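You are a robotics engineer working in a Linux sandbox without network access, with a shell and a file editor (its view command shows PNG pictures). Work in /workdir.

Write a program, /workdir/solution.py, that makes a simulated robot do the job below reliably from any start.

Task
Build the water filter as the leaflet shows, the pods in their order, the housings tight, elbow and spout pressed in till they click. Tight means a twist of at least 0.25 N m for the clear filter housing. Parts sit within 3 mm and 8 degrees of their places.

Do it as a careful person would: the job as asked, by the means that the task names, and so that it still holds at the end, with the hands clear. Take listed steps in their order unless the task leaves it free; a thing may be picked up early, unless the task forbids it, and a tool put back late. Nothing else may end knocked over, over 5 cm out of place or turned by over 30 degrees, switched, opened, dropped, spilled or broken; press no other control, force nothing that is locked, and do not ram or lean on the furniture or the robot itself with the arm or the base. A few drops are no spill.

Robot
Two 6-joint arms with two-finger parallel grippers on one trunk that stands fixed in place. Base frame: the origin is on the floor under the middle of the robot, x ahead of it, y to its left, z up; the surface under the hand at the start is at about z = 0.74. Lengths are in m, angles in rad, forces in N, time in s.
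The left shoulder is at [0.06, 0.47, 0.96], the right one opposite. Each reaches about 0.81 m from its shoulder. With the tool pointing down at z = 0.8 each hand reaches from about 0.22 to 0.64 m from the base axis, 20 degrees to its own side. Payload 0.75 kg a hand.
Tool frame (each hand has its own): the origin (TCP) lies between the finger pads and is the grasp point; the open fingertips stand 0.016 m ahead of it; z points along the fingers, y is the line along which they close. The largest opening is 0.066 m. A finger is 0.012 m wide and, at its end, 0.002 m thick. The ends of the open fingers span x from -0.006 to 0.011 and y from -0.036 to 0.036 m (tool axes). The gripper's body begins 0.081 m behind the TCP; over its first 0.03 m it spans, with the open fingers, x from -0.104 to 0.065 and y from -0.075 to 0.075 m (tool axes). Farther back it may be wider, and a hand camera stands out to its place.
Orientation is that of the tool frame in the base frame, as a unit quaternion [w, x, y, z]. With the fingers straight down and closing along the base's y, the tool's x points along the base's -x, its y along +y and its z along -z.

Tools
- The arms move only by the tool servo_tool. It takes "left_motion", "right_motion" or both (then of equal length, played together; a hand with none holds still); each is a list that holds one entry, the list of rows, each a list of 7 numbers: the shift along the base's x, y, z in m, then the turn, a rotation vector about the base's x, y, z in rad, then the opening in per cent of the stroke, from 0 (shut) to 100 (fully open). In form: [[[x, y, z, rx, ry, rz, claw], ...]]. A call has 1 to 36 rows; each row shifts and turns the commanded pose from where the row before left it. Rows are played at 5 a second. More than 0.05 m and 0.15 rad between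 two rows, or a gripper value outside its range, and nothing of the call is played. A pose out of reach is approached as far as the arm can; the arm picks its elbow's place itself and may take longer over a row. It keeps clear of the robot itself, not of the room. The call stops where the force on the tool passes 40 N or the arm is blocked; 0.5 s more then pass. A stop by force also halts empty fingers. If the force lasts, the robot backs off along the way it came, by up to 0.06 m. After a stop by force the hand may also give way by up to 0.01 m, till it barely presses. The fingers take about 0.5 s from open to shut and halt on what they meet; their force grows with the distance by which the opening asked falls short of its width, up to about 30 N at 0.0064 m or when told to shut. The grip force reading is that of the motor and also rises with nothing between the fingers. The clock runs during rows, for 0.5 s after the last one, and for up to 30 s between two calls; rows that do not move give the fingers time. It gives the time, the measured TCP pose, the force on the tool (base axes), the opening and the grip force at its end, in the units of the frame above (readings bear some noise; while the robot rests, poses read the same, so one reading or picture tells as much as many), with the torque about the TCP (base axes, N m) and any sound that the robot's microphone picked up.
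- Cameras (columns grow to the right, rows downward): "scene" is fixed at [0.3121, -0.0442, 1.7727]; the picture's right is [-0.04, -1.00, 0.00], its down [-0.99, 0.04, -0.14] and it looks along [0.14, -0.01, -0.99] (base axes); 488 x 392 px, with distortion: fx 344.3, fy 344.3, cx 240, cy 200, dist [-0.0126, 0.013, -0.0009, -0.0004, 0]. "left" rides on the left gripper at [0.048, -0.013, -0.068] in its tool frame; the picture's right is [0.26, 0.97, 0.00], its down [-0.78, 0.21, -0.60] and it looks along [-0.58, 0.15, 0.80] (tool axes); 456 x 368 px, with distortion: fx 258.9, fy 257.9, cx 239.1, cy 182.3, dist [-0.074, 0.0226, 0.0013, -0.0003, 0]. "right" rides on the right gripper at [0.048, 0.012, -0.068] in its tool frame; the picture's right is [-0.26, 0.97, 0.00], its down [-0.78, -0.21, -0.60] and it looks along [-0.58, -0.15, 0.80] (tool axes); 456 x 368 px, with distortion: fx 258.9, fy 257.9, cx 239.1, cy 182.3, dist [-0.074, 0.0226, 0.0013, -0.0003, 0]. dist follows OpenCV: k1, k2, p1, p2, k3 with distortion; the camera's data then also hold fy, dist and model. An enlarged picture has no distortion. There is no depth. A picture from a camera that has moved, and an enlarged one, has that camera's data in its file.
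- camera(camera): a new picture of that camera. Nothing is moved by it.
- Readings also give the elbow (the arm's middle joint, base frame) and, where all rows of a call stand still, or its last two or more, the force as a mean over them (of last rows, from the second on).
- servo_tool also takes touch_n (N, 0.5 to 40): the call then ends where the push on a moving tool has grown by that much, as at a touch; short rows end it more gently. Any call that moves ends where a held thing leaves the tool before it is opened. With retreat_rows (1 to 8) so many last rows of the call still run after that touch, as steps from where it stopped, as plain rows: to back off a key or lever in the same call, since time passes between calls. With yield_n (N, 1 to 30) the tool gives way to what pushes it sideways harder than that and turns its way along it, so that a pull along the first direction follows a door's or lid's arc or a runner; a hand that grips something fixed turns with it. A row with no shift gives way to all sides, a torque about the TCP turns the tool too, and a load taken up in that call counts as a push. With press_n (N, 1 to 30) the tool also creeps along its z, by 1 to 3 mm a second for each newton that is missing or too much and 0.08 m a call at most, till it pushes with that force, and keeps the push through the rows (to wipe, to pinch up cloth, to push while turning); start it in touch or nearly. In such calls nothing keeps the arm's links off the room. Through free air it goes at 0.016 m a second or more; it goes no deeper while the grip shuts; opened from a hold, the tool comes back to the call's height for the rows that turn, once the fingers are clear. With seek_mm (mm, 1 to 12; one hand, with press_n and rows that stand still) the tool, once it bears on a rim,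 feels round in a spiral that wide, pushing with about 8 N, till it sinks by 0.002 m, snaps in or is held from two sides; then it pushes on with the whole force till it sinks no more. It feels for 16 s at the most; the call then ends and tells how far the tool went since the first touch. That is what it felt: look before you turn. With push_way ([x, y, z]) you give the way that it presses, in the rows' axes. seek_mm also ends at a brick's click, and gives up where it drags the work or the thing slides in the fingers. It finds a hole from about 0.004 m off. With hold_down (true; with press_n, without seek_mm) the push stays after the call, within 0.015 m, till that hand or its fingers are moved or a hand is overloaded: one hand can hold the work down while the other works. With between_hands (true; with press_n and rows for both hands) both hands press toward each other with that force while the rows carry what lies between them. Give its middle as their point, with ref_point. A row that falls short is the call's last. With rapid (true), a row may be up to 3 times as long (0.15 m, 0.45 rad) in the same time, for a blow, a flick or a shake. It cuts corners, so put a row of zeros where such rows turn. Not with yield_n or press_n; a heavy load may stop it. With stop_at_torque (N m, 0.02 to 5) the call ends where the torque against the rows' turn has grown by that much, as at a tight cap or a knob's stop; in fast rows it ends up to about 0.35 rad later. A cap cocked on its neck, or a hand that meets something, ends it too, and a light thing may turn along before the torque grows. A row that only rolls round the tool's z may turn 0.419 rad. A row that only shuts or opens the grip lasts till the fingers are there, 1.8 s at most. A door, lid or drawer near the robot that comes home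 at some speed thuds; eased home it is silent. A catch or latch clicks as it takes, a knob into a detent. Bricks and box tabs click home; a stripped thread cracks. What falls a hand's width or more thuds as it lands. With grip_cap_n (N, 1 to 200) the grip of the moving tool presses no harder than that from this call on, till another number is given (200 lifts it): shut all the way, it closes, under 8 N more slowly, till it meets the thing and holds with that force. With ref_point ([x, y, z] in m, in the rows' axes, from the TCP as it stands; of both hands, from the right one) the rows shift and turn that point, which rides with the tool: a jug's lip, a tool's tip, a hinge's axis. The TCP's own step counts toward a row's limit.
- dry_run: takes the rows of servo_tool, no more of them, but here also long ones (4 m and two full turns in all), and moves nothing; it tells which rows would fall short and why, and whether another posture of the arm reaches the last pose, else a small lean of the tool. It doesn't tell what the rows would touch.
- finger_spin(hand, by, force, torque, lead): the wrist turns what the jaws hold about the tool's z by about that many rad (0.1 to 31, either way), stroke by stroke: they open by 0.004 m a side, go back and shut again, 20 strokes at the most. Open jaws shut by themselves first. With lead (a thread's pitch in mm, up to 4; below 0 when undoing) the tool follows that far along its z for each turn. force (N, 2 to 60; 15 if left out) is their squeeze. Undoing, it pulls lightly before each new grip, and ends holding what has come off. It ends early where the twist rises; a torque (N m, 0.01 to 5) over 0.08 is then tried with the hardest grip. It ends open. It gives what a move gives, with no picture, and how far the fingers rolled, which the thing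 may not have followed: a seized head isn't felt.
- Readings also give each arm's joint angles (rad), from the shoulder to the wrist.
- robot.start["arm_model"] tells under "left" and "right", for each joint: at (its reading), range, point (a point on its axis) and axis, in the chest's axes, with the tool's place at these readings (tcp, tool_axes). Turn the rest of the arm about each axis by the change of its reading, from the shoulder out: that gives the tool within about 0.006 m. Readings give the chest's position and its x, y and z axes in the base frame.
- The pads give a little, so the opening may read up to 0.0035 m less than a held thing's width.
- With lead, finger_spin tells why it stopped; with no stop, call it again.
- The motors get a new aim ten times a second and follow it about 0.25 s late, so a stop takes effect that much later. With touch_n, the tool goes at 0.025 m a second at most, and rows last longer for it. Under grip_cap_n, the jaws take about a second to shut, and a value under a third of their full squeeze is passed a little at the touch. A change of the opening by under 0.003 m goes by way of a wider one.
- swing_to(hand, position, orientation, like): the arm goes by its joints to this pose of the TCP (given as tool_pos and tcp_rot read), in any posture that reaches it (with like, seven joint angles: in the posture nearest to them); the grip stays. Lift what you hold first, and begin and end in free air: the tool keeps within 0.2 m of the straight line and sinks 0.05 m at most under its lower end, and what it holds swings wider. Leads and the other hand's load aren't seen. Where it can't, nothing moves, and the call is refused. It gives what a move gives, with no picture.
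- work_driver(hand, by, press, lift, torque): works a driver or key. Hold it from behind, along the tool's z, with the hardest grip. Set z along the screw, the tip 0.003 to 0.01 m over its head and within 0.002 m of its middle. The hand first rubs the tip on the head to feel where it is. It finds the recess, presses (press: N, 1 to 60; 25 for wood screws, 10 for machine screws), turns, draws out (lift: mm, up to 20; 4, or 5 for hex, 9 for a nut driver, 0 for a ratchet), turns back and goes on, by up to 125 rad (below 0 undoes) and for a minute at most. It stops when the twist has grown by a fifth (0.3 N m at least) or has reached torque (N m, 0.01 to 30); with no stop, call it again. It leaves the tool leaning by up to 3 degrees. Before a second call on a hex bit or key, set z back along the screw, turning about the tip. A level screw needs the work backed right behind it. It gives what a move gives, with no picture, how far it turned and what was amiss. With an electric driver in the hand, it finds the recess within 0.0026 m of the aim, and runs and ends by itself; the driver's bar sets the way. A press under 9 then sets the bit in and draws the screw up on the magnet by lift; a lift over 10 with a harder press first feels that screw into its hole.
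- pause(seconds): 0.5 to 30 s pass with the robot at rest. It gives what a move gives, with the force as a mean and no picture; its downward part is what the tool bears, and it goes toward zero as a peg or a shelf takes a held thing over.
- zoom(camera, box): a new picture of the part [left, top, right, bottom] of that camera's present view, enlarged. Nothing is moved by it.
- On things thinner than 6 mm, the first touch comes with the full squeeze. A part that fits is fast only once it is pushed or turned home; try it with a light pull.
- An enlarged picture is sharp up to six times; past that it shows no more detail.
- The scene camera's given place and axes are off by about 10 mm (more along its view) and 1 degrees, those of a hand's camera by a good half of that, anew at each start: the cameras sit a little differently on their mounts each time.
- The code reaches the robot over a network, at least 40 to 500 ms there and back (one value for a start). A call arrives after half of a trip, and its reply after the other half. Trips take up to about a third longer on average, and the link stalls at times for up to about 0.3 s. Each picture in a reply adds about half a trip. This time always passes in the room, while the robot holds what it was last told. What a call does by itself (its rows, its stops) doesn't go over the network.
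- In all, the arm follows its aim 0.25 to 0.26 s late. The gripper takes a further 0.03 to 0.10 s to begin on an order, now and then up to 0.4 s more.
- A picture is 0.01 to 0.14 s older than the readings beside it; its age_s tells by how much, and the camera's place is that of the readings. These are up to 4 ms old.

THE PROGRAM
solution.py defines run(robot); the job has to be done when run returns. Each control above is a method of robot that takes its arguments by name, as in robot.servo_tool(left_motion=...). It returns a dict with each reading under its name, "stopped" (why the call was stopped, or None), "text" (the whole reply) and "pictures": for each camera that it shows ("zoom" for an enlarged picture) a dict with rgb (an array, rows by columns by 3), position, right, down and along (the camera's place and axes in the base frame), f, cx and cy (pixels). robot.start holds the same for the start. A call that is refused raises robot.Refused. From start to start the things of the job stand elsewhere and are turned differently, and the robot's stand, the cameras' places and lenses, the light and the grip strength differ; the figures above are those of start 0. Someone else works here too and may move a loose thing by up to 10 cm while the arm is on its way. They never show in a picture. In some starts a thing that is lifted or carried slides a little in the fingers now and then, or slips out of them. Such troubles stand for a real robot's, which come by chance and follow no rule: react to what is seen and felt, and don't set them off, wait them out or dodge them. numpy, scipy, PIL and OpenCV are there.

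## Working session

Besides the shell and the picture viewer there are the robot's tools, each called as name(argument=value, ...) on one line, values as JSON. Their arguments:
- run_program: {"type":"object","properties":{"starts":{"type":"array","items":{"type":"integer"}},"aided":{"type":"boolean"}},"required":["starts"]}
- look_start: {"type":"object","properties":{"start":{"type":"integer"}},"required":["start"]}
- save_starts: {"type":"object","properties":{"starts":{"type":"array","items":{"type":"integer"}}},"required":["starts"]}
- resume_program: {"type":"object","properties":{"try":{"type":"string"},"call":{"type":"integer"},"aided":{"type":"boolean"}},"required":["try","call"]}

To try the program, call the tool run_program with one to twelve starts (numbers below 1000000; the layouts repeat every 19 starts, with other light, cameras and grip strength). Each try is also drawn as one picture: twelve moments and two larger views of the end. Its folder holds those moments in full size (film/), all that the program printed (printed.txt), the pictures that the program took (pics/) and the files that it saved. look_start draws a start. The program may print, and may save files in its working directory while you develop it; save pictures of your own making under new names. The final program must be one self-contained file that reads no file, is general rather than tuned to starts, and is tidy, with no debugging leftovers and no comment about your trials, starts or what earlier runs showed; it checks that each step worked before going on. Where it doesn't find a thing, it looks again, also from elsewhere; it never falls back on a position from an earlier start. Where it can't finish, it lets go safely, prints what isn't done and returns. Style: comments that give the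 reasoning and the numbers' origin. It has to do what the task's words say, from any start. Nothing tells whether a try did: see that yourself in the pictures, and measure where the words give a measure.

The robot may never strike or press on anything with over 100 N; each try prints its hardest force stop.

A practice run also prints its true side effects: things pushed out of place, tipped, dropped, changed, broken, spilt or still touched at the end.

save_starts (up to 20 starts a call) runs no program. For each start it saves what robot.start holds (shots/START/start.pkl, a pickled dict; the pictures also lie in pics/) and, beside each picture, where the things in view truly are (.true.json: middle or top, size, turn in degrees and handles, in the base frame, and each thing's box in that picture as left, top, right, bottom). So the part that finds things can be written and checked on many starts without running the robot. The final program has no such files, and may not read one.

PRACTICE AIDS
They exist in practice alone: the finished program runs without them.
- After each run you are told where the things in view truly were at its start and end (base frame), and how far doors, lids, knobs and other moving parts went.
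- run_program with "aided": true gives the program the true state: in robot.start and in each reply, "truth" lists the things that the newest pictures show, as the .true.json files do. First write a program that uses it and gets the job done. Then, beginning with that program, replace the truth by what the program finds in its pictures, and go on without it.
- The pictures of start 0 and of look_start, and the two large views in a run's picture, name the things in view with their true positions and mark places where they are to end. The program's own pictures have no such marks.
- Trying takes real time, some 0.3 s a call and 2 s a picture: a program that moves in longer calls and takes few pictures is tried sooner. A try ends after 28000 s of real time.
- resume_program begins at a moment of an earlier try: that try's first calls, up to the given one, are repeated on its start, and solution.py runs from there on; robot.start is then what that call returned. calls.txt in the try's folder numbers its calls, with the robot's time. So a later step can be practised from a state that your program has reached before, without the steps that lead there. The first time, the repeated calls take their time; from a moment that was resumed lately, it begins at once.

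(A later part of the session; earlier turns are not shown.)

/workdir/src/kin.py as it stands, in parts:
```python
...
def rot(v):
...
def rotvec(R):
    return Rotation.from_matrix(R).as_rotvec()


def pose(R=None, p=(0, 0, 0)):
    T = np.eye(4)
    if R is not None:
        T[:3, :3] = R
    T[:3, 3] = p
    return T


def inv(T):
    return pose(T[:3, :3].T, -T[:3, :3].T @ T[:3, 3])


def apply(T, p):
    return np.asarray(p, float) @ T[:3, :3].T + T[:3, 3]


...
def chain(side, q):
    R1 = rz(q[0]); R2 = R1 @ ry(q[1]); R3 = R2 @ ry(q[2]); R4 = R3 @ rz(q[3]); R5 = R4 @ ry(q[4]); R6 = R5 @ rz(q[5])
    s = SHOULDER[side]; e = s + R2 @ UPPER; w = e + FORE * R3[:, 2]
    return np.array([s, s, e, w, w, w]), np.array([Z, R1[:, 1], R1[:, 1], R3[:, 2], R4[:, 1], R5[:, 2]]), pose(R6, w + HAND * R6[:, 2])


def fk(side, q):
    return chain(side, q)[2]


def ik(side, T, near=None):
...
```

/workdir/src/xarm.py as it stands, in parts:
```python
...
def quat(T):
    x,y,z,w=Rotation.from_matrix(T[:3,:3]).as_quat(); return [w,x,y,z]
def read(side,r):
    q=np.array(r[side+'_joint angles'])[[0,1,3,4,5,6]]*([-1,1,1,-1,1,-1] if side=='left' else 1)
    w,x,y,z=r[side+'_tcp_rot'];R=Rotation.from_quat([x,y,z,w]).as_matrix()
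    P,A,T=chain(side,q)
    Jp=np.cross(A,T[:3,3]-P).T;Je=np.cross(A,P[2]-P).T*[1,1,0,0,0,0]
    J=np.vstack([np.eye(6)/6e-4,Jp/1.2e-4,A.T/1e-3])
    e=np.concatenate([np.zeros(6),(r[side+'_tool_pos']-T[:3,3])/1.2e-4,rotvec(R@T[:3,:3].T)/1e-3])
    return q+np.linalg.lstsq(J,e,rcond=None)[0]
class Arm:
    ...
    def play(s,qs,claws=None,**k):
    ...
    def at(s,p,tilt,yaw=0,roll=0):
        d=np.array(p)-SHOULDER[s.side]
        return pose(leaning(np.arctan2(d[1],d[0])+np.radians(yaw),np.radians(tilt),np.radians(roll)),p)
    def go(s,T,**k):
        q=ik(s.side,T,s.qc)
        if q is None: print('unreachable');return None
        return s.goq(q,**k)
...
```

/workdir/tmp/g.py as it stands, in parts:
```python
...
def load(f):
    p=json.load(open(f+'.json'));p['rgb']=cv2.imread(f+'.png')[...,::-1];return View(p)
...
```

```bash
cd /workdir; cat > tmp/em.py <<'E'
import sys;sys.path.insert(0,'src')
from xarm import *
from scipy.optimize import least_squares
D=pickle.load(open('tmp/cal.pkl','rb'))
def grav(h,q):
    P,A,T=chain(h,q)
    ms=[(0.8,(P[1]+P[2])/2,2),(0.8,(P[2]+P[3])/2,3),(0.8,apply(T,[-.008,0,-.125]),6)]
    t=np.zeros(6)
    for m,c,n in ms:t[:n]+=np.sum(np.cross(c-P,[0,0,-9.81*m])*A,1)[:n]
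    return t
for st in(0,11,16):
  for h in('left','right'):
    d=[e for e in D if e[0][:2]==(st,h)]
    Cn=inv(fk(h,d[0][0][3]))@d[0][1]
    pre=[]
    for (_,_,qc,q),told,T,info,good,med in d:
        C=np.linalg.inv(info)+np.diag([.001]*3+[.0003]*3)**2
        pre.append((q,qc,inv(fk(h,q))@told,inv(T),np.linalg.cholesky(np.linalg.inv(C)).T,grav(h,q)))
    for name,sig in(('mount',[1e-6]*6+[.02]*6+[1e-7]*6+[1e-6]*3),('+offs',[.05]*6+[.012]*3+[.006]*3+[1e-7]*6+[1e-6]*3),('+grav',[.05]*6+[.012]*3+[.006]*3+[.01]*6+[1e-6]*3),('+base',[.05]*6+[.012]*3+[.006]*3+[.01]*6+[.005]*3)):
        sig=np.array(sig)
        def errs(x):
            E=[]
            for q,qc,C,Ti,L,g in pre:
                e=Ti@pose(None,x[18:21])@fk(h,q+x[:6]+x[12:18]*g)@C@pose(rot(x[6:9]),x[9:12]);E.append(np.r_[rotvec(e[:3,:3]),e[:3,3]])
            return np.array(E)
        s=least_squares(lambda y:np.r_[np.concatenate([p[4]@e for p,e in zip(pre,errs(y*sig))]),y],np.zeros(21),loss='soft_l1',f_scale=2)
        x=s.x*sig;E=errs(x)
        print(st,h,name,'cost %.0f'%s.cost,(np.median(np.abs(E),0)*1480).round(2))
        if name in('+grav','+base'):print('    offs',(x[:6]*1e3).round(1),'mount',(x[6:12]*1e3).round(1),'flex',(x[13:18]*1e3).round(1),(x[18:]*1e3).round(1))
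E
time python3 tmp/em.py; cat > tmp/r.py <<'E'
import sys;sys.path.insert(0,'src')
from xarm import *
for st,h in((0,'left'),(11,'right')):
    o=pickle.load(open(f'runs/004_start{st}/out.pkl','rb'))
    L=o['ramp'][h];q0=L[0][0]-[.003,.003,.004,.006,.006,.01]
    for qc,q,r in L: print(((qc-q0)*1e3).round(0),((q-q0)*1e3).round(1),r[h+'_ft_force'])
E
python3 tmp/r.py
```

```text
0 left mount cost 336 [2.77 4.74 4.96 0.76 0.54 0.39]
0 left +offs cost 77 [0.96 2.23 1.35 0.84 0.62 0.35]
0 left +grav cost 61 [1.42 2.05 0.94 0.74 0.5  0.22]
    offs [ 1.7  7.4 -3.7 -1.  12.6 18.3] mount [ 2.3  2.   3.6 -3.  -0.2 -2.6] flex [-0.5 -0.2 -6.7 -1.5  3.6] [ 0. -0.  0.]
0 left +base cost 40 [0.75 1.53 1.   0.63 0.32 0.21]
    offs [ 0.7 -0.6  1.4 -1.7 12.2 17.3] mount [ 0.3  2.   3.8 -3.1 -1.4 -3.3] flex [-0.   0.4 -0.1 -1.1  1.9] [ 2.8 -1.3  0.7]
0 right mount cost 1492 [12.16 22.5  17.08  1.14  1.68  2.04]
0 right +offs cost 206 [2.05 2.79 1.52 1.62 1.2  0.53]
0 right +grav cost 145 [2.46 2.64 1.98 1.38 0.97 0.52]
    offs [  9.5 -28.3  26.1  -8.9 -35.9   7.6] mount [-4.2 -4.7 -2.8  1.  -7.8  4. ] flex [ 1.5 -0.9 12.8 -0.5 -2.6] [-0. -0. -0.]
0 right +base cost 49 [1.21 1.7  0.91 0.58 0.55 0.32]
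    offs [  0.   -2.4  -2.5  -9.1 -32.9  -0.8] mount [-0.4 -3.  -2.2 -0.5 -5.1  4. ] flex [ 0.   0.8 -0.4  0.6 -1.3] [-8.9  0.7 -1.2]
11 left mount cost 1434 [16.3   9.25 11.54  1.66  3.2   1.28]
11 left +offs cost 139 [2.15 1.48 1.59 0.95 0.67 0.62]
11 left +grav cost 108 [1.63 1.81 1.41 1.07 0.53 0.64]
    offs [-16.2 -15.4   3.4  29.  -28.9 -37.4] mount [-4.9  3.9  1.9 -6.1 -1.3 -3.6] flex [ 0.8  1.4  9.6  2.7 -2.5] [-0. -0. -0.]
11 left +base cost 46 [0.93 1.52 1.18 0.52 0.24 0.36]
    offs [ -8.1  -3.   -5.7  29.4 -26.7 -29.6] mount [-2.   2.7  0.7 -4.4  0.9 -3.9] flex [ 0.1  0.8 -0.6 -0.5  0.4] [-6.5 -2.3 -1.7]
11 right mount cost 479 [4.75 5.26 2.98 1.13 0.73 0.68]
11 right +offs cost 71 [1.64 1.24 0.89 0.45 0.82 0.27]
11 right +grav cost 69 [2.14 1.36 0.79 0.46 0.8  0.24]
    offs [ -0.7  -1.3  -3.   -7.1   8.6 -43.1] mount [-2.8 -4.3 -2.9 -6.   1.4  0.3] flex [-0.1  1.4 -0.2  4.3  1.4] [ 0.  0. -0.]
11 right +base cost 63 [1.44 1.4  0.94 0.64 0.71 0.22]
    offs [ -1.6  -6.1  -3.6  -7.1  12.1 -43.9] mount [-1.8 -4.5 -3.1 -6.   2.5 -1.3] flex [ 0.2  1.5 -5.1 -0.7  1.1] [ 0.5  1.1 -3.4]
16 left mount cost 249 [2.48 3.72 3.65 0.7  0.72 0.62]
16 left +offs cost 76 [1.02 2.41 1.41 0.99 0.52 0.34]
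16 left +grav cost 68 [0.96 2.2  1.24 0.74 0.46 0.35]
    offs [ 0.6  4.9 -4.2  7.5  4.5 41.2] mount [ 9.7 -1.   2.   3.6  3.2 -2.2] flex [-0.4  1.  -5.9 -5.5  7.1] [ 0. -0.  0.]
16 left +base cost 48 [1.22 1.31 1.07 0.46 0.39 0.18]
    offs [-1.8 -1.7  1.4  6.9  2.8 39.6] mount [ 7.4 -0.6  1.8  3.2  1.6 -2. ] flex [ 0.   1.4  1.9 -3.4  4.4] [ 2.9 -0.1  1.8]
16 right mount cost 2336 [48.09 23.97 14.13  1.3   3.56  0.6 ]
16 right +offs cost 115 [2.77 1.76 1.37 0.77 1.05 0.61]
16 right +grav cost 112 [2.62 1.69 1.32 0.79 1.04 0.55]
    offs [ 23.4   0.2  -7.5 -67.7  -2.9   7.9] mount [ 7.1 -3.5  0.5 -4.1  2.5 -9.6] flex [ 0.1  2.2  2.5  5.3 -1.6] [-0.  0. -0.]
16 right +base cost 94 [2.27 1.78 1.09 0.72 0.85 0.33]
    offs [ 18.2  -5.4 -11.3 -67.8   0.2   3. ] mount [  8.   -2.9   1.2  -4.8   3.3 -11.3] flex [ 0.4  3.6 -1.   1.4 -0.6] [-0.9  3.5 -3. ]
[ 3.  3.  4.  6.  6. 10.] [  2.1  26.8   7.2 -17.2   2.   20.8] [6.1, -4.4, -0.8]
[ 6.  6.  8. 12. 12. 20.] [  4.8  26.4  17.8 -11.8   6.8  35. ] [0.6, -0.2, -2.2]
[ 9.  9. 12. 18. 18. 30.] [ 8.7 26.1 18.8 -7.  12.2 48.9] [3.3, -3.3, -0.3]
[12. 12. 16. 24. 24. 40.] [11.7 26.4 25.6 -2.  13.9 52.2] [5.7, -5.4, -0.8]
[15. 15. 20. 30. 30. 50.] [16.3 26.1 25.3  3.3 29.7 70.2] [-0.6, -1.4, 0.6]
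[18. 18. 24. 36. 36. 60.] [17.4 26.1 29.8 10.1 28.1 79. ] [3.2, -2.4, 0.9]
[21. 21. 28. 42. 42. 70.] [21.  26.3 36.2 17.2 31.7 82.1] [3.8, -3.5, 0.9]
[18. 18. 24. 36. 36. 60.] [21.2 26.2 36.4  9.  36.6 84. ] [-4.1, 3.4, 0.1]
[15. 15. 20. 30. 30. 50.] [21.  26.3 36.4 12.  25.7 71.6] [-2.0, 1.0, -0.5]
[12. 12. 16. 24. 24. 40.] [19.6 26.  34.8  6.4 21.  58.4] [-3.9, 3.0, -1.2]
[ 9.  9. 12. 18. 18. 30.] [17.4 25.9 29.2 -2.4 18.7 57.7] [-4.2, 3.5, -2.2]
[ 6.  6.  8. 12. 12. 20.] [ 15.1  26.   18.6 -12.6  18.   44.7] [-0.8, 1.3, -1.4]
[ 3.  3.  4.  6.  6. 10.] [ 11.7  25.8  18.7 -14.2   5.1  30.8] [2.3, -2.6, -2.4]
[ 0.  0.  0. -0.  0.  0.] [  9.4  25.7  13.6 -23.1   4.2  29.9] [0.9, -0.5, -2.2]
[ -3.  -3.  -4.  -6.  -6. -10.] [  3.7  24.7  13.7 -24.2  -7.1  11.8] [1.5, -1.0, -2.6]
[ -6.  -6.  -8. -12. -12. -20.] [  3.3  23.9  11.7 -36.9 -11.7   3. ] [0.8, 0.4, -4.4]
[ -9.  -9. -12. -18. -18. -30.] [ -1.2  19.5   8.7 -35.6 -22.  -10.5] [0.7, 0.0, -4.1]
[-12. -12. -16. -24. -24. -40.] [ -2.6  19.7  -1.6 -52.  -23.7 -14.1] [1.8, -2.4, -2.9]
[-15. -15. -20. -30. -30. -50.] [ -7.5  16.2  -1.9 -49.4 -31.1 -31.4] [0.9, -0.3, -2.6]
[-18. -18. -24. -36. -36. -60.] [ -9.6   9.9  -5.9 -57.9 -43.8 -35.1] [3.9, -4.0, -1.5]
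[-21. -21. -28. -42. -42. -70.] [-14.6   8.6  -8.6 -61.5 -46.6 -52.6] [-0.4, 0.6, -3.2]
[-18. -18. -24. -36. -36. -60.] [-14.8   7.9  -9.2 -58.  -39.7 -47.1] [0.9, -1.7, -2.1]
[-15. -15. -20. -30. -30. -50.] [-14.6   7.6  -9.6 -52.  -38.2 -37.9] [4.7, -4.4, -0.5]
[-12. -12. -16. -24. -24. -40.] [-12.4   7.9  -7.4 -49.3 -34.7 -23.3] [7.3, -6.2, 0.2]
[ -9.  -9. -12. -18. -18. -30.] [ -9.8   7.4  -4.6 -40.1 -25.7 -21.1] [3.6, -2.3, -0.7]
[ -6.  -6.  -8. -12. -12. -20.] [ -6.4   7.1   2.1 -33.1 -25.9  -3.5] [5.4, -5.1, 0.9]
[ -3.  -3.  -4.  -6.  -6. -10.] [ -4.1   7.1   2.4 -26.5  -6.9  -2.5] [-1.8, 1.5, -1.0]
[ 0.  0.  0. -0.  0.  0.] [ -2.7   6.9   3.6 -20.7  -5.5  10. ] [2.5, -2.2, 0.6]
[ 3.  3.  4.  6.  6. 10.] [  3.7   7.3   9.  -21.4  -5.2  30.7] [2.3, -3.7, 1.4]
[ 6.  6.  8. 12. 12. 20.] [  5.5   7.9   9.3 -14.   12.8  33.2] [-1.1, 0.1, 1.9]
[ 3.  3.  4.  6.  6. 10.] [ -5.3   3.1   8.5  35.2  10.9 -18.9] [-6.1, -4.9, -0.4]
[ 6.  6.  8. 12. 12. 20.] [-5.2  6.6  7.8 42.2 13.3 -8.9] [-0.4, -0.7, 1.0]
[ 9.  9. 12. 18. 18. 30.] [-0.5  6.6 10.9 45.  24.7 -1.8] [-1.0, -1.3, 1.5]
[12. 12. 16. 24. 24. 40.] [ 1.   6.7 25.2 52.  22.5  9. ] [1.8, 0.8, 2.5]
[15. 15. 20. 30. 30. 50.] [ 4.5  7.1 32.5 59.2 22.4 23.3] [1.0, 0.5, 2.7]
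[18. 18. 24. 36. 36. 60.] [ 7.8 11.9 32.7 65.  32.  28.1] [-1.2, 0.1, 2.6]
[21. 21. 28. 42. 42. 70.] [13.3 15.6 33.1 64.6 40.1 46.8] [0.7, -1.2, 0.7]
[18. 18. 24. 36. 36. 60.] [13.2 14.9 38.1 65.  39.8 38.5] [-4.0, -3.3, 0.7]
[15. 15. 20. 30. 30. 50.] [13.1 15.3 33.1 64.3 39.1 28. ] [-5.9, -6.4, -0.4]
[12. 12. 16. 24. 24. 40.] [12.6 15.3 31.9 57.6 23.3 15.6] [-0.2, 0.1, 0.0]
[ 9.  9. 12. 18. 18. 30.] [ 8.7 15.5 20.8 52.1 28.1 12.3] [-5.7, -4.5, -0.9]
[ 6.  6.  8. 12. 12. 20.] [ 8.7 15.5 20.8 40.4 19.2  0.2] [-1.8, -1.2, -0.4]
[ 3.  3.  4.  6.  6. 10.] [ 3.8 14.9 19.1 37.2 12.3 -7.2] [-3.1, -2.8, -1.4]
[ 0.  0.  0.  0.  0. -0.] [ -0.4  14.5   8.1  31.3   8.6 -25.6] [-1.1, -0.3, -1.2]
[ -3.  -3.  -4.  -6.  -6. -10.] [ -2.5  14.8   8.2  28.   -3.3 -29.7] [-0.7, 0.2, -1.5]
[ -6.  -6.  -8. -12. -12. -20.] [ -6.   14.4   7.4  23.2  -9.8 -44.6] [2.5, 2.2, -2.2]
[ -9.  -9. -12. -18. -18. -30.] [ -6.8  13.8  -2.2  10.5  -9.4 -46.3] [-0.4, 0.1, -2.3]
[-12. -12. -16. -24. -24. -40.] [-10.4  13.3  -3.1   7.6 -14.9 -65.6] [-0.2, -0.2, -3.5]
[-15. -15. -20. -30. -30. -50.] [-14.8  12.9  -9.5   3.8 -15.4 -72.4] [0.4, 0.7, -3.4]
[-18. -18. -24. -36. -36. -60.] [-19.5  12.  -14.3   3.7 -28.9 -92.4] [0.0, 0.7, -3.1]
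[-21. -21. -28. -42. -42. -70.] [-20.6  11.9 -23.7  -5.1 -33.3 -96.1] [3.0, 3.3, -2.0]
[-18. -18. -24. -36. -36. -60.] [-21.2   9.7 -23.7  -4.9 -36.1 -93.8] [8.2, 8.1, -1.0]
[-15. -15. -20. -30. -30. -50.] [-21.9   9.7 -19.7   2.1 -29.5 -85.7] [8.0, 6.6, 0.3]
[-12. -12. -16. -24. -24. -40.] [-21.6   9.1 -13.9   6.7 -20.6 -73.1] [4.1, 3.1, -1.2]
[ -9.  -9. -12. -18. -18. -30.] [-19.1   8.6 -14.1   9.2 -14.9 -58.8] [6.1, 3.3, 0.3]
[ -6.  -6.  -8. -12. -12. -20.] [-17.3   9.   -7.2  21.1  -6.9 -58. ] [7.0, 5.4, 1.0]
[ -3.  -3.  -4.  -6.  -6. -10.] [-11.    9.1  -4.9  22.9  -3.  -38.1] [3.5, 1.9, 0.7]
[ 0.  0.  0.  0.  0. -0.] [-10.5   9.2  -1.3  30.6  -1.7 -27.5] [3.7, 2.2, 0.8]
[ 3.  3.  4.  6.  6. 10.] [ -5.8   9.1   3.7  33.5   3.6 -18.9] [4.0, 1.3, 2.0]
[ 6.  6.  8. 12. 12. 20.] [-2.1  8.8  8.2 37.8 17.6 -2.9] [-0.2, -0.8, 1.2]
real	0m32.264s
user	0m32.342s
sys	0m0.084s
```

```bash
cd /workdir; cat > tmp/r.py <<'E'
import sys;sys.path.insert(0,'src')
from xarm import *
for st in (0,11,16):
  for h in ('left','right'):
    o=pickle.load(open(f'runs/004_start{st}/out.pkl','rb'))
    L=o['ramp'][h];E=[];Tq=[]
    for qc,q,r in L:
        P,A,T=chain(h,q);tau=-(np.cross(A,T[:3,3]-P)@r[h+'_ft_force']+A@r[h+'_wrist_torque'])
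        E.append(qc-q);Tq.append(tau)
    E=np.array(E);Tq=np.array(Tq)
    k=[np.polyfit(E[:,j],Tq[:,j],1) for j in range(6)]
    print(st,h,'kp',np.array(k)[:,0].round(1),'res',np.array([np.std(Tq[:,j]-np.polyval(k[j],E[:,j])) for j in range(6)]).round(2),'tau',Tq.min(0).round(2),Tq.max(0).round(2))
    if st==11 and h=='right':
        print(L[0][1])
        for e,t in zip(E,Tq):print((e*1e3).round(1),t.round(2))
E
python3 tmp/r.py
```

```text
0 left kp [  2.  106.5 166.6  14.7 117.3   9.4] res [0.33 0.65 0.89 0.1  0.49 0.05] tau [-0.47 -2.97 -2.13 -0.21 -1.08 -0.12] [0.87 1.23 2.18 0.22 1.55 0.11]
0 right kp [ 40.8  57.8 133.6  14.6  25.3   7.9] res [0.43 0.78 1.   0.13 0.85 0.06] tau [-0.81 -2.52 -2.31 -0.26 -1.41 -0.12] [1.1  1.76 1.89 0.37 1.36 0.11]
11 left kp [ 39.3 104.3 128.3  19.2  76.5  12.8] res [0.34 0.72 0.95 0.14 0.69 0.05] tau [-0.71 -2.25 -2.34 -0.24 -1.13 -0.14] [0.91 1.9  2.28 0.24 1.63 0.13]
11 right kp [ 34.3  68.6 145.   24.4  87.1  12.4] res [0.36 0.81 1.02 0.12 0.7  0.07] tau [-0.76 -2.28 -2.28 -0.17 -1.51 -0.15] [0.98 1.73 2.33 0.3  1.62 0.14]
[ 0.7034  0.6927  1.0908  0.0352  0.7698 -0.0189]
[  8.3  -0.1  -4.5 -29.2  -4.9  28.9] [-0.18 -0.5  -1.91 -0.04 -1.3  -0.  ]
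[ 11.2  -0.6   0.2 -30.2  -1.3  28.9] [0.09 0.67 0.29 0.15 0.04 0.12]
[  9.5   2.4   1.1 -27.   -6.7  31.8] [ 0.15  0.99  0.33  0.18 -0.01  0.12]
[ 11.    5.3  -9.2 -28.    1.5  31. ] [0.3  1.61 1.37 0.18 0.52 0.12]
[ 10.5   7.9 -12.5 -29.2   7.6  26.7] [0.14 1.73 1.3  0.14 0.43 0.09]
[ 10.2   6.1  -8.7 -29.    4.   31.9] [-0.61  1.67  0.89 -0.07  0.18  0.09]
[  7.7   5.4  -5.1 -22.6   1.9  23.2] [0.79 0.49 0.27 0.2  0.09 0.06]
[  4.8   3.1 -14.1 -29.   -3.8  21.5] [-0.14  0.2  -0.95  0.05 -0.76  0.03]
[  1.9  -0.3 -13.1 -34.3  -9.1  22. ] [ 0.56 -0.73 -2.28  0.02 -1.51 -0.12]
[ -0.6  -3.3 -15.9 -33.6   0.7  24.4] [-0.03 -0.08 -0.09 -0.17 -0.08 -0.15]
[  0.3  -6.5  -8.8 -34.1 -10.1  17.7] [-0.21 -0.92 -2.08 -0.13 -1.31 -0.1 ]
[ -2.7  -9.5 -12.8 -28.4  -7.2  19.8] [-0.12 -0.42 -0.73 -0.12 -0.46 -0.1 ]
[ -0.8 -11.9 -15.1 -31.2  -6.3  17.2] [ 0.12 -1.1  -1.56 -0.05 -0.86 -0.1 ]
[  0.4 -14.5  -8.1 -31.3  -8.6  25.6] [-0.28 -0.89 -0.8  -0.06 -0.38 -0.03]
[ -0.5 -17.8 -12.2 -34.   -2.7  19.7] [-0.32 -1.   -0.71 -0.17 -0.25 -0.1 ]
[ -0.  -20.4 -15.4 -35.2  -2.2  24.6] [ 0.01 -1.39 -0.23 -0.09  0.2  -0.08]
[ -2.2 -22.8  -9.8 -28.5  -8.6  16.3] [-0.17 -1.58 -1.07 -0.09 -0.38 -0.07]
[ -1.6 -25.3 -12.9 -31.6  -9.1  25.6] [ 0.06 -2.28 -1.49 -0.08 -0.45 -0.08]
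[ -0.2 -27.9 -10.5 -33.8 -14.6  22.4] [-0.12 -2.23 -1.27 -0.15 -0.32 -0.11]
[  1.5 -30.   -9.7 -39.7  -7.1  32.4] [-0.33 -2.03 -1.2  -0.04 -0.32  0.01]
[ -0.4 -32.9  -4.3 -36.9  -8.7  26.1] [-0.39 -1.29  0.03 -0.13  0.37 -0.05]
[  3.2 -27.7  -0.3 -31.1   0.1  33.8] [-0.76 -0.47  1.97 -0.02  1.62  0.12]
[  6.9 -24.7  -0.3 -32.1  -0.5  35.7] [-0.07  0.36  2.27  0.08  1.59  0.09]
[  9.6 -21.1  -2.1 -30.7  -3.4  33.1] [ 0.07 -0.59  0.68  0.12  0.73  0.1 ]
[ 10.1 -17.6   2.1 -27.2  -3.1  28.8] [0.79 0.45 1.69 0.3  1.2  0.14]
[ 11.3 -15.   -0.8 -33.1  -5.1  38. ] [0.17 0.88 2.33 0.19 1.51 0.13]
[  8.  -12.1   0.9 -28.9  -3.   28.1] [0.5  0.62 1.2  0.19 0.76 0.06]
[ 10.5  -9.2   1.3 -30.6   1.7  27.5] [0.4  0.73 1.35 0.18 0.85 0.1 ]
[  8.8  -6.1   0.3 -27.5   2.4  28.9] [0.98 1.52 1.79 0.3  0.96 0.1 ]
[  8.1  -2.8  -0.2 -25.8  -5.6  22.9] [0.25 0.83 0.41 0.18 0.11 0.11]
16 left kp [ 22.7 122.9  68.6  21.7  64.6  12.6] res [0.31 0.52 0.99 0.12 0.6  0.07] tau [-0.57 -2.87 -1.51 -0.23 -0.57 -0.15] [0.94 1.24 2.59 0.29 1.83 0.15]
16 right kp [ 58.2  67.  129.6  20.8   1.   11.7] res [0.29 0.72 0.81 0.13 0.73 0.06] tau [-0.81 -2.03 -1.73 -0.29 -1.2  -0.16] [0.91 1.83 1.97 0.31 1.44 0.15]
```

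```bash
cd /workdir; cat >> src/xarm.py <<'E'
    def swing(s,q):
        T=fk(s.side,q);like=q*([-1,1,1,-1,1,-1] if s.side=='left' else 1)
        s.r=s.robot.swing_to(hand=s.side,position=[float(v) for v in T[:3,3]],orientation=[float(v) for v in quat(T)],like=[float(v) for v in np.insert(like,2,0)])
        s.qc=np.array(q);s.q=read(s.side,s.r)
        s.log.append((s.qc.copy(),s.q.copy(),{k:v for k,v in s.r.items() if k not in('pictures',)}))
        return s.r
    def show(s,tag=''):
        P,A,T=chain(s.side,s.q);r=s.r;h=s.side;tau=-(np.cross(A,T[:3,3]-P)@r[h+'_ft_force']+A@r[h+'_wrist_torque'])
        print(tag,'dq',((s.qc-s.q)*1e3).round(1),'dp',((T-fk(h,s.qc))[:3,3]*1e3).round(1),'tau',tau.round(2),flush=True)
E
cat > solution.py <<'E'
import sys;sys.path.insert(0,'/workdir/src')
from xarm import *
def run(robot):
    sys.stdout=open('log.txt','w')
    b=Arm(robot,'left');b.go(b.at([0.35,0.55,1.05],20))
    a=Arm(robot,'right')
    T0=a.at([0.55,-0.05,0.93],35);q0=ik('right',T0)
    a.swing(q0);a.show('swing')
    for i in range(4):a.play([q0]);a.show('zero')
    for i in range(1,16):a.play([ik('right',pose(None,[0.0007*i,0,0])@T0)]);a.show('x%d'%i)
    for i in range(1,16):a.swing(ik('right',pose(None,[0.0105-0.0007*i,0,0])@T0));a.show('swx%d'%i)
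    for i in range(1,12):a.play([q0+[0,0,0,0,0.003*i,0]]);a.show('q5 %d'%i)
    for i in range(1,12):a.swing(q0+[0,0,0,0,0.033-0.003*i,0]);a.show('swq5 %d'%i)
    rng=np.random.default_rng(0)
    for i in range(12):
        q=ik('right',pose(None,rng.normal(size=3)*.005)@T0)
        amp=np.array([.012,.025,.015,.015,.015,.02])
        a.play([q+amp*(-1)**k*(1-k/10) for k in range(11)]);a.show('dither')
    a.swing(q);a.show('swing')
E
```

```text
(no output)
```

run_program(starts=[11], aided=true)

```text
start 11: the program crashed; ended at 56 s after 59 calls; force stops 0; side effects: none; picture: runs/005_start11/film.png
truly, at the start (base frame, m): red sealing ring middle [0.34, 0.17, 0.762], turned -90.0 degrees; steel core tube middle [0.48, -0.265, 0.809], turned -90.0 degrees; blue end cap middle [0.656, -0.097, 0.748], turned -52.0 degrees; red sealing ring middle [0.34, 0.08, 0.762], turned -90.0 degrees; steel core tube middle [0.533, -0.265, 0.809], turned -90.0 degrees; blue end cap middle [0.331, -0.098, 0.76], turned -116.0 degrees; red sealing ring middle [0.34, -0.01, 0.762], turned -90.0 degrees; steel core tube middle [0.586, -0.265, 0.809], turned -90.0 degrees; blue end cap middle [0.272, -0.12, 0.754], turned -12.0 degrees; white cartridge middle [0.429, -0.258, 0.792], turned -64.0 degrees; black cartridge middle [0.41, 0.105, 0.792], turned 102.0 degrees; orange mineral pod middle [0.381, -0.187, 0.762], turned 9.0 degrees; green mineral pod middle [0.439, -0.03, 0.762], turned -15.0 degrees; yellow mineral pod middle [0.305, -0.34, 0.762], turned -164.0 degrees; purple mineral pod middle [0.399, -0.102, 0.762], turned -21.0 degrees; clear filter housing middle [0.615, 0.275, 0.808], turned -170.0 degrees
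truly, at the end (base frame, m): red sealing ring middle [0.34, 0.17, 0.762], turned -90.0 degrees; steel core tube middle [0.48, -0.265, 0.809], turned -90.0 degrees; blue end cap middle [0.656, -0.097, 0.748], turned -52.0 degrees; red sealing ring middle [0.34, 0.08, 0.762], turned -90.0 degrees; steel core tube middle [0.533, -0.265, 0.809], turned -90.0 degrees; blue end cap middle [0.331, -0.098, 0.76], turned -116.0 degrees; red sealing ring middle [0.34, -0.01, 0.762], turned -90.0 degrees; steel core tube middle [0.586, -0.265, 0.809], turned -90.0 degrees; blue end cap middle [0.272, -0.12, 0.754], turned -12.0 degrees; black cartridge middle [0.41, 0.105, 0.792], turned 102.0 degrees; orange mineral pod middle [0.381, -0.187, 0.762], turned 9.0 degrees; green mineral pod middle [0.439, -0.03, 0.762], turned -15.0 degrees; yellow mineral pod middle [0.305, -0.34, 0.762], turned -164.0 degrees; purple mineral pod middle [0.399, -0.102, 0.762], turned -21.0 degrees; clear filter housing middle [0.615, 0.275, 0.808], turned -170.0 degrees; clear filter housing middle [0.664, 0.188, 0.796], turned -66.0 degrees
Traceback (most recent call last):
  File "solution.py", line 18, in run
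    a.play([q+amp*(-1)**k*(1-k/10) for k in range(11)]);a.show('dither')
    ~~~~~~^^^^^^^^^^^^^^^^^^^^^^^^^^^^^^^^^^^^^^^^^^^^^
  File "/workdir/src/xarm.py", line 24, in play
    s.r=s.robot.servo_tool(**{s.side+'_motion':[rows[i:i+36]]},**k)
        ~~~~~~~~~~~~~~~~~~^^^^^^^^^^^^^^^^^^^^^^^^^^^^^^^^^^^^^^^^^
Refused: row 2 steps farther than a row can; nothing moved
```

```bash
cd /workdir; cat runs/005*/log.txt
```

```text
swing dq [ -1.4 -10.  -17.2   3.  -10.5  -4.9] dp [ -4.9  -3.6 -14.6] tau [ 0.01 -0.51 -2.41 -0.06 -1.73 -0.08]
zero dq [ -1.2 -10.6 -15.7   2.7  -8.7  -2.4] dp [ -4.4  -3.2 -14.2] tau [ 0.17 -0.71 -2.35  0.01 -1.66 -0.02]
zero dq [ -1.4 -10.5 -15.4   2.7  -8.6  -2.5] dp [ -4.4  -3.1 -14. ] tau [-0.24 -0.33 -2.12 -0.1  -1.56 -0.05]
zero dq [ -1.5 -10.6 -15.2   2.7  -8.5  -2.5] dp [ -4.4  -3.  -13.9] tau [-0.08 -0.92 -2.41 -0.09 -1.62 -0.06]
zero dq [ -1.5 -11.2 -13.9   2.7  -8.9  -2.5] dp [ -4.2  -2.9 -13.8] tau [-0.47 -0.57 -2.35 -0.16 -1.68 -0.07]
x1 dq [ -2.1 -11.6 -14.8   3.7  -7.   -1.2] dp [ -4.3  -2.6 -14.3] tau [-0.15  0.15 -1.97 -0.04 -1.56 -0.03]
x2 dq [ -2.9  -9.5 -18.4   4.7  -4.6  -2.2] dp [ -4.9  -2.5 -14.1] tau [ 0.05 -0.18 -2.31  0.   -1.71 -0.02]
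x3 dq [ -3.8 -11.9 -16.2   5.4  -3.3  -3.5] dp [ -4.7  -1.8 -14.6] tau [-0.35 -0.4  -2.37 -0.11 -1.68 -0.05]
x4 dq [ -4.5 -11.  -19.3   4.8  -1.7  -3. ] dp [ -5.3  -1.6 -15.1] tau [-0.37 -0.56 -2.62 -0.06 -1.82 -0.01]
x5 dq [ -5.3 -12.2 -14.9   5.4  -4.9  -3.4] dp [ -5.3  -1.  -14.4] tau [-0.36 -0.35 -2.23 -0.06 -1.58 -0.02]
x6 dq [ -6.1 -10.3 -18.3   6.1  -3.   -4.6] dp [ -5.8  -0.9 -14.4] tau [-0.17 -1.03 -2.67  0.03 -1.72  0.03]
x7 dq [ -4.  -10.3 -17.5   3.2  -5.   -1.5] dp [ -5.3  -1.7 -14.3] tau [-0.5  -0.86 -2.75 -0.11 -1.84 -0.03]
x8 dq [ -4.9 -11.5 -14.7   3.8  -6.1  -2.7] dp [ -5.4  -1.  -14.1] tau [-0.4  -1.1  -2.86 -0.12 -1.85 -0.05]
x9 dq [ -4.9 -11.1 -15.6   4.4  -5.   -2.1] dp [ -5.3  -1.1 -14.1] tau [-1.13 -1.1  -2.68 -0.23 -1.73  0.  ]
x10 dq [ -5.4 -12.  -13.9   4.6  -6.3  -2.4] dp [ -5.3  -0.8 -14.2] tau [-0.54 -0.84 -2.69 -0.11 -1.81 -0.02]
x11 dq [ -5.6 -11.  -15.1   4.7  -5.8  -3.3] dp [ -5.6  -0.8 -13.9] tau [-0.17 -0.83 -2.81 -0.04 -1.93 -0.04]
x12 dq [ -6.   -9.4 -19.    5.1  -4.   -2.8] dp [ -6.1  -1.  -14.3] tau [-0.32 -0.89 -2.69 -0.07 -1.83 -0.02]
x13 dq [ -6.3 -13.4 -10.7   5.5  -8.   -3.8] dp [ -5.3  -0.2 -13.9] tau [-0.02 -1.06 -3.09  0.03 -2.08 -0.  ]
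x14 dq [ -5.4 -11.9 -13.5   4.5  -6.2  -2.8] dp [ -5.3  -0.6 -13.9] tau [-0.85  0.26 -1.05 -0.14 -0.96  0.01]
x15 dq [ -5.7 -14.3 -11.1   5.3  -5.7  -3.9] dp [ -4.9  -0.3 -14.5] tau [-0.45 -0.43 -2.53 -0.09 -1.85 -0.01]
swx1 dq [ -4.8 -16.8  -6.6   4.3  -7.5  -1.2] dp [ -4.2  -0.2 -14.5] tau [-0.08 -0.02 -0.76 -0.   -0.63 -0.02]
swx2 dq [ -3.8 -19.6  -1.4   3.5  -9.   -0.1] dp [ -3.2  -0.1 -14.3] tau [-0.18  0.3   0.42 -0.05  0.19 -0.02]
swx3 dq [ -2.9 -21.7   2.1   2.9  -9.6   1.1] dp [ -2.4  -0.1 -14.3] tau [-0.72  0.49  1.2  -0.16  0.74 -0.  ]
swx4 dq [ -2.1 -23.9   2.8   2.1  -9.3   2.3] dp [ -2.1  -0.4 -15.5] tau [-0.07  0.6   1.51  0.01  0.98  0.04]
swx5 dq [ -1.5 -26.6  -0.6   1.7  -7.6   3.7] dp [ -2.3  -1.  -18.4] tau [0.2  1.03 2.11 0.03 1.29 0.02]
swx6 dq [ -0.5 -29.    3.2   1.   -9.7   4.9] dp [ -1.7  -1.2 -18.6] tau [0.4  0.3  1.75 0.08 1.25 0.  ]
swx7 dq [  0.2 -30.8   1.    0.8  -8.4   4.5] dp [ -1.7  -1.7 -20.5] tau [0.63 0.89 2.22 0.15 1.41 0.04]
swx8 dq [  1.3 -33.2  -0.7   0.4  -8.5   5.8] dp [ -1.6  -2.6 -22.8] tau [ 0.55  0.53  2.22  0.07  1.53 -0.01]
swx9 dq [  2.1 -35.2  -0.6   1.   -7.9   6.5] dp [ -1.3  -3.  -23.9] tau [-0.44  0.14  2.19 -0.13  1.62  0.01]
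swx10 dq [  2.9 -37.3   3.1   0.3  -9.2   7.6] dp [ -0.6  -3.  -23.9] tau [-0.23  0.8   2.34 -0.08  1.54  0.02]
swx11 dq [  3.7 -39.2  -2.   -0.2  -7.    6.9] dp [ -1.   -3.9 -26.9] tau [ 0.21 -0.48  2.    0.02  1.66  0.01]
swx12 dq [  3.9 -40.   -2.7   0.1  -7.    6.5] dp [ -1.   -4.2 -27.7] tau [0.31 0.25 2.63 0.03 1.94 0.  ]
swx13 dq [  4.7 -40.7  -0.6  -0.6  -7.4   6.6] dp [ -0.5  -4.3 -27.3] tau [0.16 0.12 2.67 0.02 2.03 0.03]
swx14 dq [  4.7 -40.6   0.    0.6  -8.7   5.7] dp [ -0.4  -4.4 -27.1] tau [ 0.82 -0.6   2.11  0.17  1.79  0.02]
swx15 dq [  4.9 -42.    3.4  -0.3 -10.6   6.8] dp [ -0.1  -4.2 -26.8] tau [ 0.31 -0.23  2.33  0.05  1.84  0.02]
q5 1 dq [  4.4 -39.2  -3.2  -0.1  -2.1   6.7] dp [ -0.3  -3.9 -26.7] tau [ 0.62 -0.51  2.26  0.15  1.87  0.03]
q5 2 dq [  4.2 -38.4  -3.9  -0.1   0.7   6.7] dp [ -0.2  -3.6 -26.2] tau [0.03 0.04 2.48 0.04 1.91 0.07]
q5 3 dq [  4.1 -38.4  -5.1  -0.    3.8   4.7] dp [ -0.   -3.5 -26.4] tau [-0.02 -1.03  1.16  0.02  1.23  0.06]
q5 4 dq [  2.3 -35.  -13.6   7.   -1.8  -2.3] dp [ -2.3  -5.2 -28.1] tau [ 0.24 -1.31 -0.16  0.06  0.31  0.01]
q5 5 dq [  1.8 -35.1 -12.5   8.5   0.5  -3.5] dp [ -1.9  -4.7 -27.5] tau [ 0.24 -0.66  1.2   0.04  1.08  0.01]
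q5 6 dq [  1.9 -34.1 -13.6   8.6  -2.8  -3.6] dp [ -2.4  -5.3 -27.6] tau [ 0.45 -1.45 -0.24  0.17  0.33  0.08]
q5 7 dq [  1.7 -34.3 -12.4   8.9  -0.4  -5.2] dp [ -1.9  -4.7 -26.9] tau [ 0.04 -1.29  0.49  0.03  0.75  0.04]
q5 8 dq [  1.5 -34.1 -12.    8.6   4.8  -5.2] dp [ -1.3  -4.  -26.1] tau [ 0.21 -0.05  2.06  0.12  1.57  0.06]
q5 9 dq [  1.4 -33.9 -12.   -0.2  -3.5  -2.6] dp [ -3.2  -3.9 -26.8] tau [ 0.01 -1.26 -0.38 -0.01  0.16 -0.04]
q5 10 dq [  1.3 -33.7 -11.4  -0.3   0.2   2.1] dp [ -2.7  -3.3 -26. ] tau [ 0.18 -1.02  0.8  -0.    0.97 -0.07]
q5 11 dq [  1.3 -33.3 -11.6  -0.5   0.    1.9] dp [ -2.8  -3.4 -25.8] tau [ 0.34 -0.74  0.42  0.12  0.62  0.02]
swq5 1 dq [  1.4 -32.5 -12.2  -0.2  -5.6   1.9] dp [ -3.5  -4.2 -26.2] tau [ 0.25 -1.55 -1.25  0.09 -0.44  0.02]
swq5 2 dq [  1.3 -32.1 -12.   -0.1  -8.4   1.9] dp [ -3.8  -4.4 -26.1] tau [-0.34 -1.26 -0.89 -0.02 -0.22  0.04]
swq5 3 dq [  1.1 -31.5 -12.2  -0.3  -4.3   1.6] dp [ -3.4  -3.8 -25.5] tau [-0.29 -0.53  0.13 -0.06  0.22 -0.  ]
swq5 4 dq [  1.2 -31.2 -12.   -0.3  -7.3   1.7] dp [ -3.7  -4.1 -25.5] tau [ 0.23 -1.19 -0.42  0.06  0.01  0.01]
swq5 5 dq [  1.3 -31.3 -10.7  -0.3  -3.    1.8] dp [ -2.8  -3.5 -24.7] tau [-0.02 -1.04 -0.03  0.04  0.27  0.02]
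swq5 6 dq [  1.3 -31.  -10.8  -0.2  -4.2   1.8] dp [ -3.   -3.6 -24.6] tau [-0.3  -0.46  0.39 -0.02  0.4   0.05]
swq5 7 dq [  1.2 -30.9 -10.6  -0.2  -7.1   1.8] dp [ -3.4  -3.8 -24.9] tau [-0.51 -1.4  -1.15 -0.15 -0.4  -0.02]
swq5 8 dq [  1.1 -30.8 -10.2  -0.3 -11.6   1.8] dp [ -3.9  -4.2 -25.1] tau [ 0.33 -1.51 -1.33  0.05 -0.51 -0.01]
swq5 9 dq [  1.1 -31.   -8.8  -0.5  -5.2   1.7] dp [ -2.8  -3.3 -24. ] tau [ 0.11 -1.11 -0.43  0.03 -0.04  0.  ]
swq5 10 dq [  1.1 -30.8  -8.7  -0.5  -8.3   1.7] dp [ -3.1  -3.6 -24.2] tau [ 0.07 -1.4  -0.39  0.02  0.1  -0.  ]
swq5 11 dq [  1.1 -30.7  -8.5  -0.5 -11.2   1.7] dp [ -3.5  -3.8 -24.4] tau [-0.04 -1.42 -1.13 -0.01 -0.39  0.01]
```

```bash
cd /workdir; cat > solution.py <<'E'
import sys;sys.path.insert(0,'/workdir/src')
from xarm import *
def run(robot):
    sys.stdout=open('log.txt','w')
    b=Arm(robot,'left');b.go(b.at([0.35,0.55,1.05],20))
    a=Arm(robot,'right')
    T0=a.at([0.55,-0.05,0.95],35);q0=ik('right',T0)
    a.swing(q0)
    rng=np.random.default_rng(0)
    amp=np.array([.008,.018,-.012,.010,.010,.010])
    def dith(g,n,rep=1,end=0):
        return lambda q,T:[q+g*amp*(-1)**k*(1-k/n*(1-end)) for k in range(n) for _ in range(rep)]+[q,q]
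    def down(h,n):
        return lambda q,T:[ik('right',pose(None,[0,0,h*min(1,(n-k)/n)])@T) for k in range(-2,n+1)]+[q]
    def side(g,n):
        return lambda q,T:[q+g*amp*[1,-1,-1,1,1,1]*min(1,(n-k)/n) for k in range(-2,n+1)]+[q]
    V={'d1.5x8':dith(1.5,8),'d3x12':dith(3,12),'d2x24':dith(2,24),'d1.5x8r2':dith(1.5,8,2),'down20/3':down(.02,3),'down30/8':down(.03,8),'side3/1':side(3,1),'side3/6':side(3,6)}
    for name,f in V.items():
        E=[];D=[]
        for i in range(10):
            T=pose(None,rng.normal(size=3)*.005)@T0;q=ik('right',T)
            a.play(f(q,T),rapid=True);E.append(a.qc-a.q);D.append((fk('right',a.q)-T)[:3,3])
        print(name,(np.mean(E,0)*1e3).round(1),(np.std(E,0)*1e3).round(1),(np.std(D,0)*1e3).round(2),flush=True)
E
```

```text
(no output)
```

run_program(starts=[11,3], aided=true)

```text
start 11: the program ran to its end; ended at 264 s after 82 calls; force stops 0; side effects: none; picture: runs/006_start11/film.png
truly, at the start (base frame, m): red sealing ring middle [0.34, 0.17, 0.762], turned -90.0 degrees; steel core tube middle [0.48, -0.265, 0.809], turned -90.0 degrees; blue end cap middle [0.656, -0.097, 0.748], turned -52.0 degrees; red sealing ring middle [0.34, 0.08, 0.762], turned -90.0 degrees; steel core tube middle [0.533, -0.265, 0.809], turned -90.0 degrees; blue end cap middle [0.331, -0.098, 0.76], turned -116.0 degrees; red sealing ring middle [0.34, -0.01, 0.762], turned -90.0 degrees; steel core tube middle [0.586, -0.265, 0.809], turned -90.0 degrees; blue end cap middle [0.272, -0.12, 0.754], turned -12.0 degrees; white cartridge middle [0.429, -0.258, 0.792], turned -64.0 degrees; black cartridge middle [0.41, 0.105, 0.792], turned 102.0 degrees; orange mineral pod middle [0.381, -0.187,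 0.762], turned 9.0 degrees; green mineral pod middle [0.439, -0.03, 0.762], turned -15.0 degrees; yellow mineral pod middle [0.305, -0.34, 0.762], turned -164.0 degrees; purple mineral pod middle [0.399, -0.102, 0.762], turned -21.0 degrees; clear filter housing middle [0.615, 0.275, 0.808], turned -170.0 degrees
truly, at the end (base frame, m): red sealing ring middle [0.34, 0.17, 0.762], turned -90.0 degrees; steel core tube middle [0.48, -0.265, 0.809], turned -90.0 degrees; blue end cap middle [0.656, -0.097, 0.748], turned -52.0 degrees; red sealing ring middle [0.34, 0.08, 0.762], turned -90.0 degrees; steel core tube middle [0.533, -0.265, 0.809], turned -90.0 degrees; blue end cap middle [0.331, -0.098, 0.76], turned -116.0 degrees; red sealing ring middle [0.34, -0.01, 0.762], turned -90.0 degrees; steel core tube middle [0.586, -0.265, 0.809], turned -90.0 degrees; blue end cap middle [0.272, -0.12, 0.754], turned -12.0 degrees; black cartridge middle [0.41, 0.105, 0.792], turned 102.0 degrees; orange mineral pod middle [0.381, -0.187, 0.762], turned 9.0 degrees; green mineral pod middle [0.439, -0.03, 0.762], turned -15.0 degrees; yellow mineral pod middle [0.305, -0.34, 0.762], turned -164.0 degrees; purple mineral pod middle [0.399, -0.102, 0.762], turned -21.0 degrees; clear filter housing middle [0.615, 0.275, 0.808], turned -170.0 degrees; clear filter housing middle [0.664, 0.188, 0.796], turned -66.0 degrees

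start 3: the program ran to its end; ended at 267 s after 82 calls; force stops 0; side effects: none; picture: runs/006_start3/film.png
truly, at the start (base frame, m): red sealing ring middle [0.34, 0.17, 0.762], turned -90.0 degrees; steel core tube middle [0.48, -0.265, 0.809], turned -90.0 degrees; blue end cap middle [0.332, 0.26, 0.76], turned 129.0 degrees; red sealing ring middle [0.34, 0.08, 0.762], turned -90.0 degrees; steel core tube middle [0.533, -0.265, 0.809], turned -90.0 degrees; blue end cap middle [0.585, 0.196, 0.76], turned -10.0 degrees; red sealing ring middle [0.34, -0.01, 0.762], turned -90.0 degrees; steel core tube middle [0.586, -0.265, 0.809], turned -90.0 degrees; blue end cap middle [0.268, -0.039, 0.748], turned 31.0 degrees; white cartridge middle [0.401, -0.272, 0.792], turned -18.0 degrees; black cartridge middle [0.661, -0.102, 0.78], turned 137.0 degrees; orange mineral pod middle [0.355, -0.078, 0.762], turned -158.0 degrees; green mineral pod middle [0.46, -0.161, 0.762], turned -116.0 degrees; yellow mineral pod middle [0.279, -0.305, 0.757], turned -107.0 degrees; purple mineral pod middle [0.456, -0.037, 0.762], turned -95.0 degrees; clear filter housing middle [0.533, 0.285, 0.808], turned -103.0 degrees
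truly, at the end (base frame, m): red sealing ring middle [0.34, 0.17, 0.762], turned -90.0 degrees; steel core tube middle [0.48, -0.265, 0.809], turned -90.0 degrees; blue end cap middle [0.332, 0.26, 0.76], turned 129.0 degrees; red sealing ring middle [0.34, 0.08, 0.762], turned -90.0 degrees; steel core tube middle [0.533, -0.265, 0.809], turned -90.0 degrees; blue end cap middle [0.585, 0.196, 0.76], turned -10.0 degrees; red sealing ring middle [0.34, -0.01, 0.762], turned -90.0 degrees; steel core tube middle [0.586, -0.265, 0.809], turned -90.0 degrees; blue end cap middle [0.268, -0.039, 0.748], turned 31.0 degrees; white cartridge middle [0.401, -0.272, 0.792], turned -18.0 degrees; black cartridge middle [0.661, -0.102, 0.78], turned 137.0 degrees; orange mineral pod middle [0.355, -0.078, 0.762], turned -158.0 degrees; green mineral pod middle [0.46, -0.161, 0.762], turned -116.0 degrees; purple mineral pod middle [0.456, -0.037, 0.762], turned -95.0 degrees; clear filter housing middle [0.533, 0.285, 0.808], turned -103.0 degrees; clear filter housing middle [0.425, 0.029, 0.808], turned -176.0 degrees
```

```bash
cd /workdir; cat runs/006*/log.txt
```

```text
d1.5x8 [ -0.4 -25.6 -11.5  -0.7  -2.1   2.2] [1.4 6.  3.5 3.  4.5 2.6] [1.01 0.65 3.03]
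d3x12 [ -1.4 -19.7 -15.8   1.4  -0.7  -1.5] [1.5 5.4 5.1 3.4 3.  3.6] [1.21 1.05 2.43]
d2x24 [ -2.3 -20.6 -18.6   1.3   2.6  -3.4] [1.  2.1 2.  2.4 3.5 3.2] [0.61 0.64 1.15]
d1.5x8r2 [ -2.4 -20.4 -22.5   3.4   6.2  -4.4] [1.2 3.4 4.1 2.6 3.4 2.7] [1.2  0.73 1.33]
down20/3 [ -2.6 -15.8 -14.6   2.5   3.9  -1.1] [3.6 7.3 4.7 1.7 3.  3.2] [1.59 1.56 5.21]
down30/8 [ -2.8 -10.8 -17.5   1.8   5.4  -0.5] [2.7 6.6 3.8 1.3 1.7 2.4] [1.04 1.3  3.65]
side3/1 [ -3.2  -6.6 -30.5  -1.2   5.4  -4.9] [1.9 5.4 9.3 3.2 6.7 3.7] [1.15 0.99 0.71]
side3/6 [ -6.6  -5.7 -30.4  -1.9   3.1  -6.1] [1.3 2.6 4.2 3.3 4.6 3.4] [0.81 0.5  0.67]
d1.5x8 [ -0.3 -24.7 -11.9   2.   -3.    0.5] [0.8 5.2 3.  3.1 3.3 2.2] [0.66 0.9  2.65]
d3x12 [ -1.3 -21.1 -16.4   2.   -0.4  -2.9] [1.5 1.9 3.6 3.  3.1 2.7] [0.96 0.59 0.91]
d2x24 [ -2.1 -20.2 -17.8   1.9   0.7  -3.3] [1.  2.1 2.7 1.9 4.7 2.9] [0.5  0.85 1.29]
d1.5x8r2 [ -3.  -18.9 -21.5   3.    4.4  -5. ] [1.  2.5 3.7 2.2 5.  2.8] [0.57 0.74 1.  ]
down20/3 [ -1.7 -11.7 -16.4   0.4   4.   -0.5] [3.5 7.1 4.2 1.4 2.8 3.9] [1.42 1.63 4.14]
down30/8 [ -2.5  -8.8 -16.4   0.3   4.3  -1.5] [3.4 5.1 3.4 1.3 1.9 4.2] [1.52 1.43 3.53]
side3/1 [ -3.8  -5.6 -31.5  -1.    2.4  -7.4] [0.6 2.  3.4 3.6 3.9 2.7] [0.46 0.45 0.5 ]
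side3/6 [ -6.1  -4.8 -32.3  -1.3   3.3  -8.4] [0.7 1.8 3.1 2.6 4.6 2.9] [0.47 0.45 0.97]
```

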